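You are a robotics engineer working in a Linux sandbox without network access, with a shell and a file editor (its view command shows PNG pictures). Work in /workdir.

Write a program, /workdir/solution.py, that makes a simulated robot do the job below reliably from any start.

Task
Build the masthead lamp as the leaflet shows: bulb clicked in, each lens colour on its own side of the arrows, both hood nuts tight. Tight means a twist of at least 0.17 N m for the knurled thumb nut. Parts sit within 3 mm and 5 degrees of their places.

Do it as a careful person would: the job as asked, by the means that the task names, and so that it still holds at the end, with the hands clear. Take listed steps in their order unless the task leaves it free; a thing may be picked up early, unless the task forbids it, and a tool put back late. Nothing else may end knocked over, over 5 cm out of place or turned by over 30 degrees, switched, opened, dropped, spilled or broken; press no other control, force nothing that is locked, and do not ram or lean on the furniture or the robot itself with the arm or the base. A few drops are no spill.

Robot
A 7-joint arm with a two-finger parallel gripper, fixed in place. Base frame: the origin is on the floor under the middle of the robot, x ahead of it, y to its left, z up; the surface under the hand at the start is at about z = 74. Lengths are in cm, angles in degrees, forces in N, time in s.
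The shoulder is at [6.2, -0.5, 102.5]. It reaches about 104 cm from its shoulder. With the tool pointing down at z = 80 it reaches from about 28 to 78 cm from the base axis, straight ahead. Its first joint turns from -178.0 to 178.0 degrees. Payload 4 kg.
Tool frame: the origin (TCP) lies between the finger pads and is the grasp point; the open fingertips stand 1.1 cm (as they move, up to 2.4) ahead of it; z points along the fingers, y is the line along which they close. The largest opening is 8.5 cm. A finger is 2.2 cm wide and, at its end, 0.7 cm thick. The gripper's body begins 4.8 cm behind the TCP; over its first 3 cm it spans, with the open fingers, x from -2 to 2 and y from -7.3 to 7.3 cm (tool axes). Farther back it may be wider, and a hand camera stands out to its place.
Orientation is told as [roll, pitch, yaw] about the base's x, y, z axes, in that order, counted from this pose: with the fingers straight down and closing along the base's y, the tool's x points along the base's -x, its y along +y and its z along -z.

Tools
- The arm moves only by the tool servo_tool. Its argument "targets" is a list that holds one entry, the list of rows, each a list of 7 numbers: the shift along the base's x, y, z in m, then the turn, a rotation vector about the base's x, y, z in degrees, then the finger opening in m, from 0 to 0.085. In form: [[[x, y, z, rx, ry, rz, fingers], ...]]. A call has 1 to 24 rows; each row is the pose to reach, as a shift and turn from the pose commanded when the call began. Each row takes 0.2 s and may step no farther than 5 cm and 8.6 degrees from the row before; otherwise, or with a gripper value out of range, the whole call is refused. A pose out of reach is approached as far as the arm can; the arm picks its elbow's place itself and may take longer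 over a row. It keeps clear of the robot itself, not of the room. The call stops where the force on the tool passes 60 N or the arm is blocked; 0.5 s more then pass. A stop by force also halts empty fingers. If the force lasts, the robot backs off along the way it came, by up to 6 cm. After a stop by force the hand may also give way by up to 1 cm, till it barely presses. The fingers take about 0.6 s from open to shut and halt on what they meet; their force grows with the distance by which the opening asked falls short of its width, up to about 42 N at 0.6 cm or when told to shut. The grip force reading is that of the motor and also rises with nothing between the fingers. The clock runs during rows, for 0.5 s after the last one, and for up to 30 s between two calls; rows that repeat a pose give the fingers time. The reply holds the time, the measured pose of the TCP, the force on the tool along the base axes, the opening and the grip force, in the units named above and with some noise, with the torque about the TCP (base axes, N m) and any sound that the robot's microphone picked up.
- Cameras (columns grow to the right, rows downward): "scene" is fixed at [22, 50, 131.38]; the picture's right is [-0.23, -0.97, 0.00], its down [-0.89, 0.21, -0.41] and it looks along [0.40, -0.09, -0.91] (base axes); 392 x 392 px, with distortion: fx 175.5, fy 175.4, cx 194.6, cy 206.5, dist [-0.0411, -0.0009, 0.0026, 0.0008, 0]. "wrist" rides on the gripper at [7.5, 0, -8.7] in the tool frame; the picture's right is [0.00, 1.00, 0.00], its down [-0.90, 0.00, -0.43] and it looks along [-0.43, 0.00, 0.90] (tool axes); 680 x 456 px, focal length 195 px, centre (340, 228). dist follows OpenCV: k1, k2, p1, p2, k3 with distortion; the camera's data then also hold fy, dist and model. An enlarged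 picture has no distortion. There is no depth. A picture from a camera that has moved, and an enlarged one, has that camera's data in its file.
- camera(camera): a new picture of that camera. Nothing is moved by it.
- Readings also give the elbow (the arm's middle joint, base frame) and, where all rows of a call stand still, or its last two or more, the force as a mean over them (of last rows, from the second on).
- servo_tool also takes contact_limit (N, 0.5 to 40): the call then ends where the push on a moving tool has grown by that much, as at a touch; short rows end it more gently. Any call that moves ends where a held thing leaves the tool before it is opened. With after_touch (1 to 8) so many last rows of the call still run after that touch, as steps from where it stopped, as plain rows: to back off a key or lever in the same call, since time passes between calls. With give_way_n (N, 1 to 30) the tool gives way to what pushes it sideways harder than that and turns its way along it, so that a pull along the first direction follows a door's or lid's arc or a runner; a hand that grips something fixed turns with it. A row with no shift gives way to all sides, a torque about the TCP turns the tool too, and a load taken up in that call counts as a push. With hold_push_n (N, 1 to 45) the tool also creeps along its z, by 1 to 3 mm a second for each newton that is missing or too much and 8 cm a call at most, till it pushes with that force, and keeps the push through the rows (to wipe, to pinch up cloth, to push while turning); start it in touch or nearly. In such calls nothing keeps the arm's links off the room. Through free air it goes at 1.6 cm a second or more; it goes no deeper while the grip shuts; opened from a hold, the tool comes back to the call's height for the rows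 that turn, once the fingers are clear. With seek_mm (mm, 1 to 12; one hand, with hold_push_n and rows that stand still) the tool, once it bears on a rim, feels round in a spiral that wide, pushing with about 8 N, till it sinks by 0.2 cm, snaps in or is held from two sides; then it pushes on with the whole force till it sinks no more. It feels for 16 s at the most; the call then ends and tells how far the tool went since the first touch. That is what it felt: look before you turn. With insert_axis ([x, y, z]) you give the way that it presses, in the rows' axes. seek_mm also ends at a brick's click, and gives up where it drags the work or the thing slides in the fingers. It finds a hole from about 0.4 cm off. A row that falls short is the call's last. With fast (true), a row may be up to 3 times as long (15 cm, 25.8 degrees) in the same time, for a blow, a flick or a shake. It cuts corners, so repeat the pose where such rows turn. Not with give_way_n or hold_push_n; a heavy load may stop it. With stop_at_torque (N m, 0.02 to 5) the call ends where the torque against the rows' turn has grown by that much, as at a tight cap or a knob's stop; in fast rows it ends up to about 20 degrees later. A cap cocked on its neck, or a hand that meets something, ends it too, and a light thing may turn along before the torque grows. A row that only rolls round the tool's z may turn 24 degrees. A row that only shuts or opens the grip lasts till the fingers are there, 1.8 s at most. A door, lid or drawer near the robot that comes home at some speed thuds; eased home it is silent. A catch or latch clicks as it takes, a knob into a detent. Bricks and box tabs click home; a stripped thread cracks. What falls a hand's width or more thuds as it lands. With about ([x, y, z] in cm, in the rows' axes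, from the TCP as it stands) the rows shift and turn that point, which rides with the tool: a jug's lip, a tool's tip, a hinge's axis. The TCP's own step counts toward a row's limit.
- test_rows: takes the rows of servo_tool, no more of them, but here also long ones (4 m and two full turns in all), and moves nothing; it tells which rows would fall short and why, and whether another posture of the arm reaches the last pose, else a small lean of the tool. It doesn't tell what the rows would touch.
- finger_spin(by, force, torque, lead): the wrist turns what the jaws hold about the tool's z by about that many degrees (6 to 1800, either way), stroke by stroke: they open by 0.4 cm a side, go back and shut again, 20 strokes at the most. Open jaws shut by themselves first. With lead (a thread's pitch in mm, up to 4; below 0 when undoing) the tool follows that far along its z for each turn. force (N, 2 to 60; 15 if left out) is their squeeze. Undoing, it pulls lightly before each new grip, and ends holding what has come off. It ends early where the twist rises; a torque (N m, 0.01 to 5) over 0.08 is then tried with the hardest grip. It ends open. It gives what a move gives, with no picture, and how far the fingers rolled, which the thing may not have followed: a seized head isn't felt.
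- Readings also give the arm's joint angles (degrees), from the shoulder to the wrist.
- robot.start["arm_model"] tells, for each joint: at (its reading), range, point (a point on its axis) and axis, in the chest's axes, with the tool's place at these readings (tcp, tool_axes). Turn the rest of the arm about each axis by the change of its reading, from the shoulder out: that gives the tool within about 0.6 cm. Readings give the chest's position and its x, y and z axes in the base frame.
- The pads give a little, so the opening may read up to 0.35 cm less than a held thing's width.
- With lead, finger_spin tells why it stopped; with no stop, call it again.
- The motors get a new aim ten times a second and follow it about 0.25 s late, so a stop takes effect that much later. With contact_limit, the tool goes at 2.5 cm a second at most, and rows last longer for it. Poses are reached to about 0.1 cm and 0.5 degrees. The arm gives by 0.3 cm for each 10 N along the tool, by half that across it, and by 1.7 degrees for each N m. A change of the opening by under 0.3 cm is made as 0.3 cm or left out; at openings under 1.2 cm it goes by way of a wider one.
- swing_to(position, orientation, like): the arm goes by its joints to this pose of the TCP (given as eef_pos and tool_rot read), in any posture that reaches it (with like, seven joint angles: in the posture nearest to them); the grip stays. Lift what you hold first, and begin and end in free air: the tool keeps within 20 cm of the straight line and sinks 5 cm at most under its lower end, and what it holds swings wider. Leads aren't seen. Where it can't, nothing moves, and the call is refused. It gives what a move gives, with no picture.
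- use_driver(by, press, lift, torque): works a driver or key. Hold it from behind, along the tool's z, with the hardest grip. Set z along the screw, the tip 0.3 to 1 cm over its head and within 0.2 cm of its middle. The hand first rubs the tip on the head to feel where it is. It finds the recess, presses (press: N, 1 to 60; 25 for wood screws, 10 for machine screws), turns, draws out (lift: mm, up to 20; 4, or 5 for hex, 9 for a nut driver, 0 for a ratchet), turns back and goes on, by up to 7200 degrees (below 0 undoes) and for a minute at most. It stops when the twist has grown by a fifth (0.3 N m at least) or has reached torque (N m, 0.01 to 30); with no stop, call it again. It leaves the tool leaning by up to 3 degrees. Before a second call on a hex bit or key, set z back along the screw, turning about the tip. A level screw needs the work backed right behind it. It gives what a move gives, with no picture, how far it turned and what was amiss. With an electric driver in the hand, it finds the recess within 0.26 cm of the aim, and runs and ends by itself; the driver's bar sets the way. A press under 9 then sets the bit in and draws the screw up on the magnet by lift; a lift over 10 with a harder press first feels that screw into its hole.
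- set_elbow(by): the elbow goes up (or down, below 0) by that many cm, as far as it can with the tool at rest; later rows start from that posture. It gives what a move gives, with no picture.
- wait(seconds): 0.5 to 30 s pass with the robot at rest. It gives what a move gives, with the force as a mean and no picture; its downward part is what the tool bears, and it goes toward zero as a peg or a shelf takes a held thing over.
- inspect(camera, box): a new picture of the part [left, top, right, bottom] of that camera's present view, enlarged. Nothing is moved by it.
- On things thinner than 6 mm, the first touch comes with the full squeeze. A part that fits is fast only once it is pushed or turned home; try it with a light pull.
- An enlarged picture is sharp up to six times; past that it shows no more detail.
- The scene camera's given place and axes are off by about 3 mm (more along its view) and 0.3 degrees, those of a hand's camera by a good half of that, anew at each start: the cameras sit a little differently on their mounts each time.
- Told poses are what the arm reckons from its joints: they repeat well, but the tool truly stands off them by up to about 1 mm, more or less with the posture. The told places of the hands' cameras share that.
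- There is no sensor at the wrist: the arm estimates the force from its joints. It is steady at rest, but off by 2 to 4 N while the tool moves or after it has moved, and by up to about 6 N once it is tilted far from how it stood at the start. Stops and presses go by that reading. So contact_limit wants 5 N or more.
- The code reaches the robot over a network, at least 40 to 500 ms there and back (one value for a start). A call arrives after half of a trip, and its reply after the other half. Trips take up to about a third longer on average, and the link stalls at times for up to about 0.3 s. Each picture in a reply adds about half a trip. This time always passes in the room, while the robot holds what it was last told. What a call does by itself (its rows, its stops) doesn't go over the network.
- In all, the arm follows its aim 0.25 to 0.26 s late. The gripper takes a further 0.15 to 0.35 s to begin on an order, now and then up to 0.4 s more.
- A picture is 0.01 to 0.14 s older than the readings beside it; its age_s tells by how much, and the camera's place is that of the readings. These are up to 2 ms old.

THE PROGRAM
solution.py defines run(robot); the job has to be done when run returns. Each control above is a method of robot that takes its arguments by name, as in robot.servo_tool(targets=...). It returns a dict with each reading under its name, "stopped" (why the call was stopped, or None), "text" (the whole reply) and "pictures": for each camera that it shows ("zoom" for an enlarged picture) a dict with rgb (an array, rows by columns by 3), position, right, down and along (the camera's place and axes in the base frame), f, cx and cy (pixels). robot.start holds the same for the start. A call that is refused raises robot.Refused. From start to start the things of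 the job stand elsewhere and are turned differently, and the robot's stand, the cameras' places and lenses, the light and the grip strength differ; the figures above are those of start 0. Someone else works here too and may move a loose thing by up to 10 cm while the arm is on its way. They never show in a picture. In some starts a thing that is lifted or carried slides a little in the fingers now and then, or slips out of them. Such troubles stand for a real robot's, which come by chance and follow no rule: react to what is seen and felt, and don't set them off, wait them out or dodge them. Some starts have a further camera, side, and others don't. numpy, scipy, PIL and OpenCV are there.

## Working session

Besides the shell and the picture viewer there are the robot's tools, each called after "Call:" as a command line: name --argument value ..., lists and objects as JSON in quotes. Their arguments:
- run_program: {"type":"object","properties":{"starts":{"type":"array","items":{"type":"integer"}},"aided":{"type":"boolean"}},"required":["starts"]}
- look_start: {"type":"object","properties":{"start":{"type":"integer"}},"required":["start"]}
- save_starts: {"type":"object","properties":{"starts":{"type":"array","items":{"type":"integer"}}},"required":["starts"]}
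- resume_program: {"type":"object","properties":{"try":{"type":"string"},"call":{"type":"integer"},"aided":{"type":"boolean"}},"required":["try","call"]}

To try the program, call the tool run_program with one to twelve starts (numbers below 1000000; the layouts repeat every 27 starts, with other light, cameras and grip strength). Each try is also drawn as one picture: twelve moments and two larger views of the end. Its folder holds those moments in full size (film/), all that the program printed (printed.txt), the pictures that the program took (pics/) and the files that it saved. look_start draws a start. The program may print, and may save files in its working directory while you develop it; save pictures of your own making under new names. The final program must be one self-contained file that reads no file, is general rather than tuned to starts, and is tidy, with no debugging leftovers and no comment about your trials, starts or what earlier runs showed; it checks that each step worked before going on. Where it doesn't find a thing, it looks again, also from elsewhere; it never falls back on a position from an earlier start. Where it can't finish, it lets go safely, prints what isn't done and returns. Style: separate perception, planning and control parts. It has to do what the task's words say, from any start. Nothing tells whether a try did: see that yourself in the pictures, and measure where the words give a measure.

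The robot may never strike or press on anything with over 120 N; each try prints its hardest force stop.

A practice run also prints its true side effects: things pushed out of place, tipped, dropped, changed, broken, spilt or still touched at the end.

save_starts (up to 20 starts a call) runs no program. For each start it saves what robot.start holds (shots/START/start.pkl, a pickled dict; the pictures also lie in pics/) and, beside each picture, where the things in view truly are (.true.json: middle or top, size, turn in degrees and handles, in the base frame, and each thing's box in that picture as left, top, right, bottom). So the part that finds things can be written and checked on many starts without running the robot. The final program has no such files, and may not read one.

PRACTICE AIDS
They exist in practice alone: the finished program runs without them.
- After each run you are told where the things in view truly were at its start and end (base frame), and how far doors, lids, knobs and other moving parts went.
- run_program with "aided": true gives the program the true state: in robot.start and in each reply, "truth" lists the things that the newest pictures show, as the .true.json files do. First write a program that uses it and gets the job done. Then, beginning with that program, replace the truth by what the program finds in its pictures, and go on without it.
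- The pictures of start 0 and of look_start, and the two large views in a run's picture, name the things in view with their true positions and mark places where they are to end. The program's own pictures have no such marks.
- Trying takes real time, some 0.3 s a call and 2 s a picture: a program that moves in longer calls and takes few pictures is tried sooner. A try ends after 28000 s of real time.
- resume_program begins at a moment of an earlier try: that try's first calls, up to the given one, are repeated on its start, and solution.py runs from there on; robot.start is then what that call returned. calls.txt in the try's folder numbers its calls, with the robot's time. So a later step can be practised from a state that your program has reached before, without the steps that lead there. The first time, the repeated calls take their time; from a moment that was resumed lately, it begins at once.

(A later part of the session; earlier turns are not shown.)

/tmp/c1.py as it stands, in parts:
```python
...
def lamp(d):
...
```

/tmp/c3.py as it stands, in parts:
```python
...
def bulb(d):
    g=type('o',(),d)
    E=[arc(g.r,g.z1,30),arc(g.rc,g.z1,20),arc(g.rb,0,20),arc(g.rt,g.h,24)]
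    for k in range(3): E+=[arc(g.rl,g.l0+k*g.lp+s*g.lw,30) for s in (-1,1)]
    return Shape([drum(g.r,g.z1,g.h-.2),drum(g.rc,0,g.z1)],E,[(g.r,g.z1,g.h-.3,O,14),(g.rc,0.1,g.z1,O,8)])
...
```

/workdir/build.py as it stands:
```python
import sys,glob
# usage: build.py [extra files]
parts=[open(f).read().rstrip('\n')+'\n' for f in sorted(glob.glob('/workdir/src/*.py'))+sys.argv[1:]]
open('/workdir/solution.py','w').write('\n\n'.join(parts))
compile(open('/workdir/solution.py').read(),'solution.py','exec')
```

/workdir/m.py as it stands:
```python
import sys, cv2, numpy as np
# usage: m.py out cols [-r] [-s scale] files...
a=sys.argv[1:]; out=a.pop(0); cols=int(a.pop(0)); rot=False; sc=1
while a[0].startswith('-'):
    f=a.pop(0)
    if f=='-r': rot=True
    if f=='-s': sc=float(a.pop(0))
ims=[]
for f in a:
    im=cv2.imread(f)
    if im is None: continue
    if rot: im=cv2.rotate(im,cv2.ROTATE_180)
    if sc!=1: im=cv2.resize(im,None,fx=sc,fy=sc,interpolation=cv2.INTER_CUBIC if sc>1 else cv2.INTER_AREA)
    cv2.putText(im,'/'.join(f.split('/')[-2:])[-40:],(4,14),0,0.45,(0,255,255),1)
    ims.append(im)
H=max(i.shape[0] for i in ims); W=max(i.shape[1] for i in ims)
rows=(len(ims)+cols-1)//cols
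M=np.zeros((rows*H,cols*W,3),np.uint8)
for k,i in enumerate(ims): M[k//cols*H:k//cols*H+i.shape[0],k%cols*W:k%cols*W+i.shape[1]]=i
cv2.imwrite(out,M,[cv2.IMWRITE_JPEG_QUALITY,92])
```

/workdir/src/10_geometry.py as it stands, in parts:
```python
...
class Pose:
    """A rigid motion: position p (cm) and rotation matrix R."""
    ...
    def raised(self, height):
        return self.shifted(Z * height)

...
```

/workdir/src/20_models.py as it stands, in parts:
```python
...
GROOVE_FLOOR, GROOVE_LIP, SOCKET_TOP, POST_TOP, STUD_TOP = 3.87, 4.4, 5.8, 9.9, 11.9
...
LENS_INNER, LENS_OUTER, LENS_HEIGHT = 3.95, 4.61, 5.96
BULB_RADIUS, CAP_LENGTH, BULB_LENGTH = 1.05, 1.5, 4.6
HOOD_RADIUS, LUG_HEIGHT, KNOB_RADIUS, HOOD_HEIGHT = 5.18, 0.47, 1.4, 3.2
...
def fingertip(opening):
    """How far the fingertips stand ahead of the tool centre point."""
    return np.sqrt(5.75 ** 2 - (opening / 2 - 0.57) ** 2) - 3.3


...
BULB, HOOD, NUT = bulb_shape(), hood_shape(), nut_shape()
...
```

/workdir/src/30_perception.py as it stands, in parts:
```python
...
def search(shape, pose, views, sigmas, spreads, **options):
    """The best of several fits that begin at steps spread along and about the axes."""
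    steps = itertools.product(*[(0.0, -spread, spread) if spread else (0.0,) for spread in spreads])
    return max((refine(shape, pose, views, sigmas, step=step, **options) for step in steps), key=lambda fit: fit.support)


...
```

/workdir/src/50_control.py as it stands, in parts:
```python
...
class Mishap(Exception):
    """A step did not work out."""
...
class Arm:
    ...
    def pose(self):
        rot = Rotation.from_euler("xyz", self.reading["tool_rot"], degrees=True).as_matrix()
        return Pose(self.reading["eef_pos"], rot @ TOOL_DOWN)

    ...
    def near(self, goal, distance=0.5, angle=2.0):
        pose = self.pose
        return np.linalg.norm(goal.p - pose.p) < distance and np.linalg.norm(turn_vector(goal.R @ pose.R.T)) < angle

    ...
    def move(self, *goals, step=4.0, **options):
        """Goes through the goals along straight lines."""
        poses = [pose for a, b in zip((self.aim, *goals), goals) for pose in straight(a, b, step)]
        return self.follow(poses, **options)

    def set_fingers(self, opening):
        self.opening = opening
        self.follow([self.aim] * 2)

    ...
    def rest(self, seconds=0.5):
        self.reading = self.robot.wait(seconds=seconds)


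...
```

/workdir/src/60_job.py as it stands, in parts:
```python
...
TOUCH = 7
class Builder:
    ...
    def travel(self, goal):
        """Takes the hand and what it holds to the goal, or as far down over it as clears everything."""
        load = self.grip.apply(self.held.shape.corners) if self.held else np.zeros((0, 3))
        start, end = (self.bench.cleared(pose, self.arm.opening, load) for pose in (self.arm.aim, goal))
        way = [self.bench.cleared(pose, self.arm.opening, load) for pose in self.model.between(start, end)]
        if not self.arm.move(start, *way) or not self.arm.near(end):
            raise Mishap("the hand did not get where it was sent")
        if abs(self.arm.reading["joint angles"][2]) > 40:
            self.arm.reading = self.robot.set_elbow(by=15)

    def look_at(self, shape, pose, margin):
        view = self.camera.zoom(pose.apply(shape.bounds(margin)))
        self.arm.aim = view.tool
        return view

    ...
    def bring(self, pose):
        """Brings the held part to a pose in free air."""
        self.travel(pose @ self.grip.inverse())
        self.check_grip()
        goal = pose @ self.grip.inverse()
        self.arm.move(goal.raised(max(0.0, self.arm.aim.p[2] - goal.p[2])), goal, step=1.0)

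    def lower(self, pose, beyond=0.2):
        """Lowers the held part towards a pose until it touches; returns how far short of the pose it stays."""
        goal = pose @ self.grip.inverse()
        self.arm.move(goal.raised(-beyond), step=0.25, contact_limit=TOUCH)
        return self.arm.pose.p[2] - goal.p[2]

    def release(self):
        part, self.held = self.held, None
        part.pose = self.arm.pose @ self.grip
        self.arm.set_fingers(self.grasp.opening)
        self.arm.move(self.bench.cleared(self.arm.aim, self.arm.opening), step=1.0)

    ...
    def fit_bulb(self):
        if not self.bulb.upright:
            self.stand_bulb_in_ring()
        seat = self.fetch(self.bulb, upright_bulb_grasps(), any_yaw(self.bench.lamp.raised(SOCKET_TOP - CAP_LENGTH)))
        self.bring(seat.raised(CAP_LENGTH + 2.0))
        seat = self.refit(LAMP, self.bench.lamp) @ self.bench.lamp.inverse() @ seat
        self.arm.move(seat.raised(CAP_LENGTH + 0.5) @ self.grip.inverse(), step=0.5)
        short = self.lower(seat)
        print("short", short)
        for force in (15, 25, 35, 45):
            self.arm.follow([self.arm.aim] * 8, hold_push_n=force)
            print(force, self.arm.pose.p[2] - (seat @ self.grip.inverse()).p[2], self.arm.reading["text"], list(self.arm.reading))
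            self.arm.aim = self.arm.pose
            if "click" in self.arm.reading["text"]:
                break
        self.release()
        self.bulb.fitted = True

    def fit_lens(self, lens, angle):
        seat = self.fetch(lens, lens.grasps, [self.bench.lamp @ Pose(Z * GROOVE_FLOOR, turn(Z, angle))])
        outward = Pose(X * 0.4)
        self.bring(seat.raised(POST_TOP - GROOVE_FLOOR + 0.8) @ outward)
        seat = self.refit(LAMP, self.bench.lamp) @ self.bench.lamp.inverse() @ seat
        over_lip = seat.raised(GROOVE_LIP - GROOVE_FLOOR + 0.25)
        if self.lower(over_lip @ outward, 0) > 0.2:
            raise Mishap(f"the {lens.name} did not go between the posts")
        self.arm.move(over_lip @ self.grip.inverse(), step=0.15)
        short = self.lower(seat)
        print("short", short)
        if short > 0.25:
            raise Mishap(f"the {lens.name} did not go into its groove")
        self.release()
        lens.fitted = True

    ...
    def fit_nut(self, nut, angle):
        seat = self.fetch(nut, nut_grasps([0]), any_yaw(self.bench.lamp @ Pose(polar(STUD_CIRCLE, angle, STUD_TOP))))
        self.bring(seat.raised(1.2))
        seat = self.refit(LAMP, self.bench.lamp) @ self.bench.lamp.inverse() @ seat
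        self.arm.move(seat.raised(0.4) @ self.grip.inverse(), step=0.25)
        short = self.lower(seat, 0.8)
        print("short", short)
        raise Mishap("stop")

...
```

```bash
cd /workdir; cat runs/011_start16/log.txt | cut -c1-210; python3 m.py v/a.jpg 4 -s 0.7 $(ls runs/011_start16/o*.jpg | tail -n +4)
```

```text
[0 0s] find_bench
[3 1s]    > wait {'seconds': 0.5} at [ 51.97  -0.72 111.96] F [-1.0, 1.2, 0.0] w 8.51 | 
[4 10s]  lamp [48.28 -0.05 75.27]
[4 10s]  calibrate_camera
[16 30s]   calib [ 0.19 -0.02  0.13] 0.76 [48.49 -0.06 75.1 ] 179.8564844033165
[16 30s] survey
[22 43s]  find hood ('0.75/397', 'P([13.   32.16  0.  ] -151.1 tilt 0.0)')
[22 43s]  find red lens ('0.76/235', 'P([14.33 18.91  0.  ] -53.6 tilt 0.0)')
[22 43s]  find green lens ('0.79/202', 'P([  8.43 -34.5    0.  ] 29.6 tilt 0.0)')
[22 43s]  find white lens ('0.81/204', 'P([  2.09 -14.66   0.  ] -76.1 tilt 0.0)')
[22 43s]  find bulb ('0.70/520', 'P([12.99 -5.5   1.08] -140.9 tilt 90.0)')
[22 43s]  find nut ('0.80/348', 'P([12.13 -0.57  0.  ] -1.0 tilt 0.0)')
[22 43s]  find nut ('0.67/219', 'P([  3.16 -37.19   0.  ] 5.1 tilt 0.0)')
[22 43s] fit_bulb
[22 43s]  stand_bulb_in_ring
[22 43s]   fetch bulb [12] [24]
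[22 43s]    choose -> None 0.2s
[22 43s]    detour -> ['G(tilt 90 cost 0.0 op 3.5)', 'P([  3.29 -27.24   1.05] 174.1 tilt 90.0)'] 0.4s
[22 43s]    take bulb G(tilt 90 cost 0.0 op 3.5)
[23 56s]     still_there bulb
[24 56s]      find bulb ('0.87/158', 'P([13.07 -5.54  1.08] -141.3 tilt 90.0)')
[24 56s]      => True
[26 57s]       > servo_tool {'contact_limit': 7} at [10.71 -7.38  5.1 ] F [0.3, 0.1, 1.5] w 3.48 | 
[27 63s]       > servo_tool {'contact_limit': 7} at [10.76 -7.38  2.64] F [2.7, -0.5, 1.7] w 3.48 | 
[29 66s]     search BULB 0.82/98 d(tool) [-0.    0.03  0.  ] [-0.    0.   -0.19]
[29 66s]     => True
[29 66s]    set_down P([  3.29 -27.24   1.05] 174.1 tilt 90.0)
[29 66s]     bring P([  3.29 -27.24   2.55] 174.1 tilt 90.0)
[30 70s]      check_grip
[31 70s]       search BULB 0.83/98 d(tool) [-0.03  0.    0.03] [-0.   -0.18 -0.02]
[32 72s]     lower P([  3.29 -27.24   1.05] 174.1 tilt 90.0) 0.50
[33 72s]        > servo_tool {'contact_limit': 7} at [  0.26 -26.89   2.65] F [-0.5, -1.2, 3.2] w 2.07 | stopped in row 9: touch
[33 74s]      => -0.02
[33 74s]     release
[35 78s]    choose -> ['G(tilt 53 cost 1.6 op 3.5)', 'P([ 9. 16.  0.] -45.0 tilt 0.0)'] 0.2s
[35 78s]    take bulb G(tilt 53 cost 1.6 op 3.5)
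[38 85s]       > set_elbow {'by': 15} at [ -1.08 -26.77   9.98] F [0.0, 0.6, 0.7] w 3.51 | out of reach, approached as far as the arm can: row 1
[38 87s]     still_there bulb
[39 87s]      find bulb ('0.89/156', 'P([  3.28 -27.34   1.08] 174.3 tilt 90.0)')
[39 87s]      => True
[41 89s]       > servo_tool {'contact_limit': 7} at [ -1.01 -26.9    2.72] F [-0.5, 1.3, 3.0] w 3.51 | 
[43 94s]     search BULB 0.87/110 d(tool) [-0.    0.02 -0.  ] [ 0.02 -0.   -0.02]
[43 94s]     => True
[43 94s]   bring P([ 9.  16.   2.5] -45.0 tilt 0.0)
[46 106s]    check_grip
[47 106s]     search BULB 0.92/113 d(tool) [0.2  0.   0.18] [-0.05  0.25  0.06]
[48 108s]   refit RING P([ 9. 16.  0.] -0.0 tilt 0.0)
[49 108s]    refine RING 0.90/80 d(tool) [-0.07 -0.    0.09] [-0.  0. -0.]
[50 110s]   lower P([ 9.08 15.92  0.  ] -45.0 tilt 0.0)
[51 110s]      > servo_tool {'contact_limit': 7} at [ 7.87 17.16  4.65] F [1.7, -1.2, 4.8] w 2.03 | stopped in row 7: touch
[51 112s]    => 0.01
[51 112s]   release
[53 115s]  fetch bulb [24] [24]
[53 115s]   choose -> ['G(tilt 0 cost 0.0 op 3.4)', 'P([0.  0.  4.3] -75.0 tilt 0.0)'] 1.8s
[53 115s]   take bulb G(tilt 0 cost 0.0 op 3.4)
[54 121s]    still_there bulb
[55 121s]     find bulb ('0.71/136', 'P([ 9.   15.88  0.  ] 82.6 tilt 0.0)')
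[55 121s]     => True
[57 122s]      > servo_tool {'contact_limit': 7} at [ 9.07 15.98  4.5 ] F [0.7, -0.2, 1.6] w 3.51 | 
[59 128s]    search BULB 0.81/86 d(tool) [-0.02  0.12  0.  ] [ 0.   -0.    0.02]
[59 128s]    => True
[59 128s]  bring P([0.  0.  7.8] -75.0 tilt 0.0)
[60 131s]   check_grip
[61 131s]    search BULB 0.83/85 d(tool) [ 0.07 -0.02  0.03] [ 0.04 -0.04  0.  ]
[62 133s]  refit LAMP P([0. 0. 0.] -0.0 tilt 0.0)
[63 133s]   refine LAMP 0.72/248 d(tool) [0.02 0.02 0.  ] [ 0.   -0.    0.04]
[64 135s]  lower P([0.01 0.02 4.3 ] -75.0 tilt 0.0)
[65 135s]     > servo_tool {'contact_limit': 7} at [-0.03  0.09  9.44] F [-2.5, -0.1, 2.4] w 2.07 | stopped in row 8: touch
[65 137s]   => 0.57
[66 137s]    > servo_tool {'hold_push_n': 15} at [-0.03  0.09  9.42] F [-5.4, -0.1, 14.5] w 2.07 | 
[67 139s]    > servo_tool {'hold_push_n': 25} at [-0.04  0.09  9.41] F [-8.1, 0.0, 25.1] w 2.07 | 
[68 141s]    > servo_tool {'hold_push_n': 35} at [-0.    0.1   9.34] F [-8.2, 0.2, 34.0] w 2.07 | heard: snap
[69 144s]    > servo_tool {'hold_push_n': 45} at [-0.01  0.14  8.93] F [-10.3, -0.5, 44.1] w 2.07 | 
[69 146s]  release
[71 150s] fit_lens red lens 56.25
[71 150s]  fetch red lens [98] [1]
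[71 150s]   choose -> ['G(tilt 0 cost 0.0 op 2.4)', 'P([0.   0.   3.87] 56.2 tilt 0.0)'] 0.4s
[71 150s]   take red lens G(tilt 0 cost 0.0 op 2.4)
[72 154s]    MISHAP the hand did not get where it was sent
```

View /workdir/v/a.jpg

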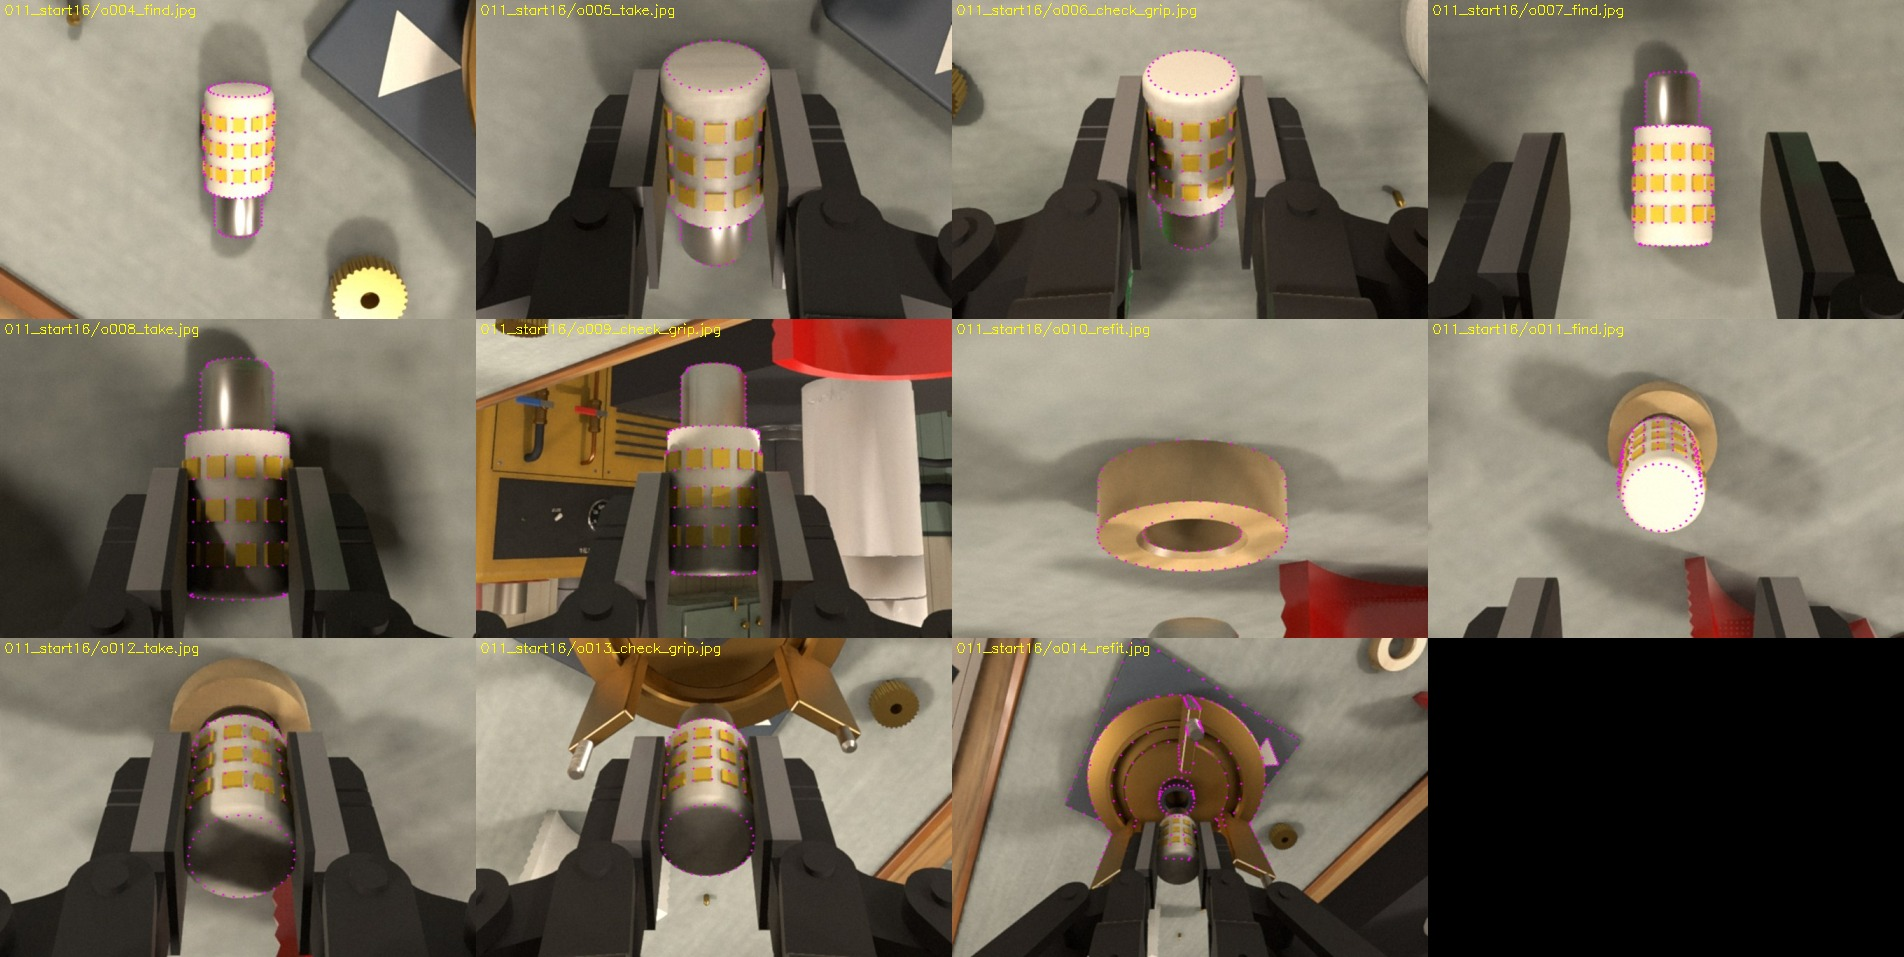

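```bash
cd /workdir; python3 - <<'EOF'
p='/workdir/src/50_control.py'; s=open(p).read()
s=s.replace('''    def set_fingers(self, opening):''','''    def go(self, *goals, step=4.0):
        """Moves through free air and makes sure that the tool arrives."""
        arrived = self.move(*goals, step=step)
        if arrived and not self.near(goals[-1], 0.3, 1.2):
            self.rest()
            self.aim = self.pose
            arrived = self.move(goals[-1], step=1.0)
        if not arrived or not self.near(goals[-1]):
            raise Mishap("the hand did not get where it was sent")

    def heard(self, *sounds):
        return any(sound in str(self.reading.get("heard", "")) for sound in sounds)

    def set_fingers(self, opening):''')
open(p,'w').write(s)
p='/workdir/src/60_job.py'; s=open(p).read()
s=s.replace('''        if not self.arm.move(start, *way) or not self.arm.near(end):
            raise Mishap("the hand did not get where it was sent")
''','''        self.arm.go(start, *way)
''')
a=s.index('        short = self.lower(seat)\n        print("short", short)\n        for force'); b=s.index('    def fit_lens')
s=s[:a]+'''        if self.lower(seat) > 0.5:
            raise Mishap("the bulb did not go into the socket")
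        self.release()
        self.bulb.fitted = True
        self.click_in(seat)

    def click_in(self, seat):
        """Presses on the bulb with the shut fingers, harder and harder until it clicks."""
        arm = self.arm
        arm.set_fingers(0.0)
        top = Pose(seat.p + Z * (BULB_LENGTH + fingertip(0.0)), arm.aim.R)
        arm.go(top.raised(1.0), step=1.0)
        arm.move(top.raised(-0.3), step=0.25, contact_limit=TOUCH)
        clicked = arm.heard("snap", "click")
        while not clicked and arm.reading["ft_force"][2] < 50 and arm.move(arm.aim.raised(-0.2)):
            clicked = arm.heard("snap", "click")
            print(arm.reading["ft_force"], arm.pose.p - top.p)
        arm.move(top.raised(3.0), step=1.0)
        if not clicked:
            raise Mishap("the bulb did not click in")

'''+s[b:]
s=s.replace("self.bench.lamp.raised(SOCKET_TOP - CAP_LENGTH)","self.bench.lamp.raised(BULB_SEAT)")
s=s.replace("self.bring(seat.raised(CAP_LENGTH + 2.0))","self.bring(seat.raised(SOCKET_TOP - BULB_SEAT + 2.0))").replace("seat.raised(CAP_LENGTH + 0.5)","seat.raised(SOCKET_TOP - BULB_SEAT + 0.5)")
s=s.replace('''        raise Mishap("stop")''','''        for i in range(8):
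            self.arm.reading = self.robot.finger_spin(by=360, force=15, torque=0.25, lead=1.0)
            self.arm.aim = self.arm.pose
            self.held = None
            view = self.look_at(NUT, seat, 1.0)
            search(NUT, seat, [view], [0.05, 0.05, 1, 0, 0, 0], [0, 0, 0.6, 0, 0, 0])
        self.arm.opening = 4
        self.arm.move(self.arm.aim.raised(5))
        raise Mishap("stop")''')
open(p,'w').write(s)
p='/workdir/src/20_models.py'; s=open(p).read()
s=s.replace("BULB_RADIUS, CAP_LENGTH, BULB_LENGTH = 1.05, 1.5, 4.6","BULB_RADIUS, CAP_LENGTH, BULB_LENGTH, BULB_SEAT = 1.05, 1.5, 4.6, 4.7")
open(p,'w').write(s)
EOF
python3 build.py exp/debug.py
```

```text
(no output)
```

Call:
run_program --starts '[16]'

```text
start 16: the program ran to its end; ended at 271 s after 142 calls; force stops 0; side effects: masthead hood is still touched; picture: runs/012_start16/film.png
truly, at the start (base frame, cm): red sector lens middle [31.9, -16.1, 78.2], turned 127.0 degrees; green sector lens middle [37.0, 32.8, 78.2], turned -151.0 degrees; white sector lens middle [45.6, 17.8, 78.2], turned 104.0 degrees; lamp hood middle [36.1, -31.8, 76.8], turned 119.0 degrees; masthead bulb middle [37.2, 7.0, 76.2], turned 39.0 degrees; knurled thumb nut middle [45.3, 37.3, 75.9], turned 12.0 degrees; knurled thumb nut middle [36.3, 0.6, 75.9], turned -158.0 degrees; masthead lamp base middle [48.5, 0.0, 81.1], turned -90.0 degrees; lamp work board middle [45.5, 0.0, 75.1], turned -90.0 degrees; masthead lamp leaflet middle [74.8, -8.1, 87.3], turned -94.0 degrees
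truly, at the end (base frame, cm): green sector lens middle [46.6, 2.9, 82.2], turned 123.0 degrees; white sector lens middle [51.7, 0.1, 82.2], turned 0.0 degrees; lamp hood middle [47.7, -0.1, 88.6], turned -88.0 degrees; knurled thumb nut middle [45.3, 37.3, 75.9], turned 12.0 degrees; masthead lamp base middle [48.5, 0.0, 81.1], turned -90.0 degrees; lamp work board middle [45.5, 0.0, 75.1], turned -90.0 degrees; masthead lamp leaflet middle [74.8, -8.1, 87.3], turned -94.0 degrees
[-0.4, 0.8, 5.0] [-0.03  0.01  0.16]
[-1.3, 1.0, 9.4] [-0.01  0.01  0.16]
[-2.4, 1.0, 13.7] [0.01 0.01 0.15]
[-3.2, 1.0, 17.7] [0.05 0.02 0.15]
[-3.1, 1.1, 21.7] [0.08 0.04 0.13]
[-3.4, 1.9, 27.1] [0.05 0.02 0.06]
short 0.05626201856655655
short 0.10234734844766535
short 0.13641676949180237
short 1.8688623733277439
mishap: 142 the hood did not go onto the studs
Not done: the hood did not go onto the studs
```

```bash
cd /workdir; R=$(ls -d runs/* | tail -1); sed -n '/click_in/,$p' $R/log.txt | cut -c1-250
```

```text
[67 143s]  click_in P([0.02 0.01 4.7 ] -75.1 tilt 0.0)
[70 146s]     > servo_tool {'contact_limit': 7} at [ 0.06 -0.01 11.9 ] F [0.2, 0.8, 1.5] w 0.0 | stopped in row 6: touch
[76 152s]     > servo_tool {} at [-0.03 -0.01 11.79] F [-3.4, 1.9, 27.1] w 0.0 | heard: snap
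[77 154s] fit_lens red lens 56.25
[77 154s]  fetch red lens [98] [1]
[77 154s]   choose -> ['G(tilt 0 cost 0.0 op 2.4)', 'P([0.   0.   3.87] 56.2 tilt 0.0)'] 0.2s
[77 154s]   take red lens G(tilt 0 cost 0.0 op 2.4)
[79 157s]      > set_elbow {'by': 15} at [16.8  15.56  9.87] F [0.1, 0.2, 0.1] w 2.39 | out of reach, approached as far as the arm can: row 1
[79 159s]    still_there red lens
[80 159s]     find red lens ('0.82/93', 'P([14.43 18.88  0.  ] -53.1 tilt 0.0)')
[80 159s]     => True
[82 160s]      > servo_tool {'contact_limit': 7} at [17.06 15.53  5.84] F [0.4, 0.2, 2.1] w 2.39 | 
[84 164s]    search SIDE_LENS 0.82/61 d(tool) [ 0.02  0.07 -0.  ] [-0.   -0.   -0.47]
[84 164s]    => True
[84 164s]  bring P([ 0.22  0.33 10.7 ] 56.2 tilt 0.0)
[86 171s]   check_grip
[87 171s]    search SIDE_LENS 0.85/61 d(tool) [-0.01 -0.01  0.04] [ 0.06  0.07 -0.05]
[88 173s]  refit LAMP P([0. 0. 0.] -0.0 tilt 0.0)
[89 173s]   refine LAMP 0.76/293 d(tool) [-0.    0.01  0.  ] [-0.    0.   -0.04]
[89 173s]  lower P([0.23 0.34 4.65] 56.3 tilt 0.0) 0
[90 173s]     > servo_tool {'contact_limit': 7} at [ 2.59  3.85 10.83] F [-0.8, -0.1, 1.0] w 0.8 | 
[91 178s]     > servo_tool {'contact_limit': 7} at [ 2.55  3.86 10.6 ] F [1.0, 1.6, 3.6] w 0.8 | 
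[91 179s]   => 0.03
[92 180s]  lower P([0.01 0.01 3.87] 56.3 tilt 0.0)
[93 180s]     > servo_tool {'contact_limit': 7} at [2.31 3.54 9.85] F [1.2, -0.9, 3.2] w 0.8 | stopped in row 4: touch
[93 182s]   => 0.06
[93 182s]  release
[95 186s] fit_lens green lens -56.25
[95 186s]  fetch green lens [98] [1]
[95 186s]   choose -> ['G(tilt 0 cost 0.0 op 2.4)', 'P([0.   0.   3.87] -56.2 tilt 0.0)'] 0.1s
[95 186s]   take green lens G(tilt 0 cost 0.0 op 2.4)
[97 194s]    still_there green lens
[98 194s]     find green lens ('0.86/93', 'P([  8.46 -34.54   0.  ] 29.4 tilt 0.0)')
[98 194s]     => True
[100 195s]      > servo_tool {'contact_limit': 7} at [ 12.16 -32.42   5.9 ] F [0.8, -0.2, 3.3] w 2.39 | 
[102 199s]    search SIDE_LENS 0.84/61 d(tool) [-0.01 -0.04  0.  ] [ 0.   -0.   -0.46]
[102 199s]    => True
[102 199s]  bring P([ 0.22 -0.33 10.7 ] -56.2 tilt 0.0)
[103 203s]   check_grip
[104 203s]    search SIDE_LENS 0.86/61 d(tool) [0.   0.   0.01] [-0.02 -0.01  0.09]
[105 205s]  refit LAMP P([0. 0. 0.] -0.0 tilt 0.0)
[106 205s]   refine LAMP 0.75/270 d(tool) [ 0.01  0.03 -0.  ] [-0.    0.    0.04]
[106 205s]  lower P([ 0.19 -0.32  4.65] -56.3 tilt 0.0) 0
[107 205s]     > servo_tool {'contact_limit': 7} at [ 2.68 -3.73 10.77] F [0.1, -0.4, 1.2] w 0.8 | 
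[108 211s]     > servo_tool {'contact_limit': 7} at [ 2.6  -3.74 10.59] F [-0.2, -1.6, 1.4] w 0.8 | 
[108 212s]   => 0.03
[109 213s]  lower P([-0.03  0.02  3.87] -56.3 tilt 0.0)
[110 213s]     > servo_tool {'contact_limit': 7} at [ 2.35 -3.39  9.88] F [0.9, 1.3, 2.5] w 0.8 | stopped in row 4: touch
[110 215s]   => 0.10
[110 215s]  release
[112 218s] fit_lens white lens 180
[112 218s]  fetch white lens [98] [1]
[112 218s]   choose -> ['G(tilt 0 cost 0.0 op 2.4)', 'P([0.   0.   3.87] 180.0 tilt 0.0)'] 0.1s
[112 218s]   take white lens G(tilt 0 cost 0.0 op 2.4)
[113 221s]    still_there white lens
[114 221s]     find white lens ('0.88/82', 'P([  2.11 -14.65   0.  ] -76.1 tilt 0.0)')
[114 221s]     => True
[116 222s]      > servo_tool {'contact_limit': 7} at [  3.17 -18.74   5.93] F [2.0, -0.3, 0.7] w 2.39 | 
[118 226s]    search STERN_LENS 0.74/52 d(tool) [-0.01 -0.03 -0.  ] [-0.  -0.   0.2]
[118 226s]    => True
[118 226s]  bring P([-0.4  0.  10.7] 180.0 tilt 0.0)
[120 233s]   check_grip
[121 233s]    search STERN_LENS 0.86/61 d(tool) [0.02 0.01 0.01] [-0.23  0.38 -0.04]
[122 235s]  refit LAMP P([0. 0. 0.] -0.0 tilt 0.0)
[123 235s]   refine LAMP 0.79/219 d(tool) [ 0.01  0.03 -0.  ] [ 0. -0.  0.]
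[123 235s]  lower P([-0.37  0.01  4.65] 180.0 tilt 0.0) 0
[124 235s]     > servo_tool {'contact_limit': 7} at [-4.51 -0.05 10.78] F [-0.6, 1.0, 0.5] w 0.8 | 
[125 240s]     > servo_tool {'contact_limit': 7} at [-4.52 -0.05 10.63] F [-2.1, -0.6, 3.1] w 0.8 | 
[125 241s]   => 0.05
[126 242s]  lower P([0.03 0.01 3.87] 180.0 tilt 0.0)
[127 242s]     > servo_tool {'contact_limit': 7} at [-4.11 -0.03  9.94] F [-0.6, -0.1, 0.7] w 0.8 | stopped in row 4: touch
[127 244s]   => 0.14
[127 244s]  release
[129 247s] fit_hood
[129 247s]  fetch hood [120] [1]
[129 247s]   choose -> ['G(tilt 0 cost 0.0 op 4.4)', 'P([0.  0.  9.9] -0.0 tilt 0.0)'] 0.1s
[129 247s]   take hood G(tilt 0 cost 0.0 op 4.4)
[130 252s]    still_there hood
[131 252s]     find hood ('0.84/191', 'P([13.12 32.13  0.  ] -151.1 tilt 0.0)')
[131 252s]     => True
[133 254s]      > servo_tool {'contact_limit': 7} at [13.13 32.21  3.81] F [-1.3, -1.1, 3.0] w 4.41 | 
[135 258s]    search HOOD 0.81/162 d(tool) [-0.02  0.02 -0.  ] [-0.   -0.   -0.04]
[135 258s]    => True
[135 258s]  bring P([ 0.   0.  12.7] -0.0 tilt 0.0)
[137 266s]   check_grip
[138 266s]    search HOOD 0.54/161 d(tool) [ 0.01 -0.    0.3 ] [ 0.07 -0.49 -0.  ]
[139 268s]  refit LAMP P([0. 0. 0.] -0.0 tilt 0.0)
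[140 268s]   refine LAMP 0.83/101 d(tool) [-0.01 -0.   -0.  ] [ 0.   -0.   -0.08]
[141 269s]  lower P([ 0.01 -0.    9.9 ] 0.1 tilt 0.0)
[142 269s]     > servo_tool {'contact_limit': 7} at [ 0.01  0.08 15.95] F [1.1, -1.9, -2.1] w 2.72 | stopped in row 5: touch
[142 271s]   => 1.87
[142 271s]  MISHAP the hood did not go onto the studs
```

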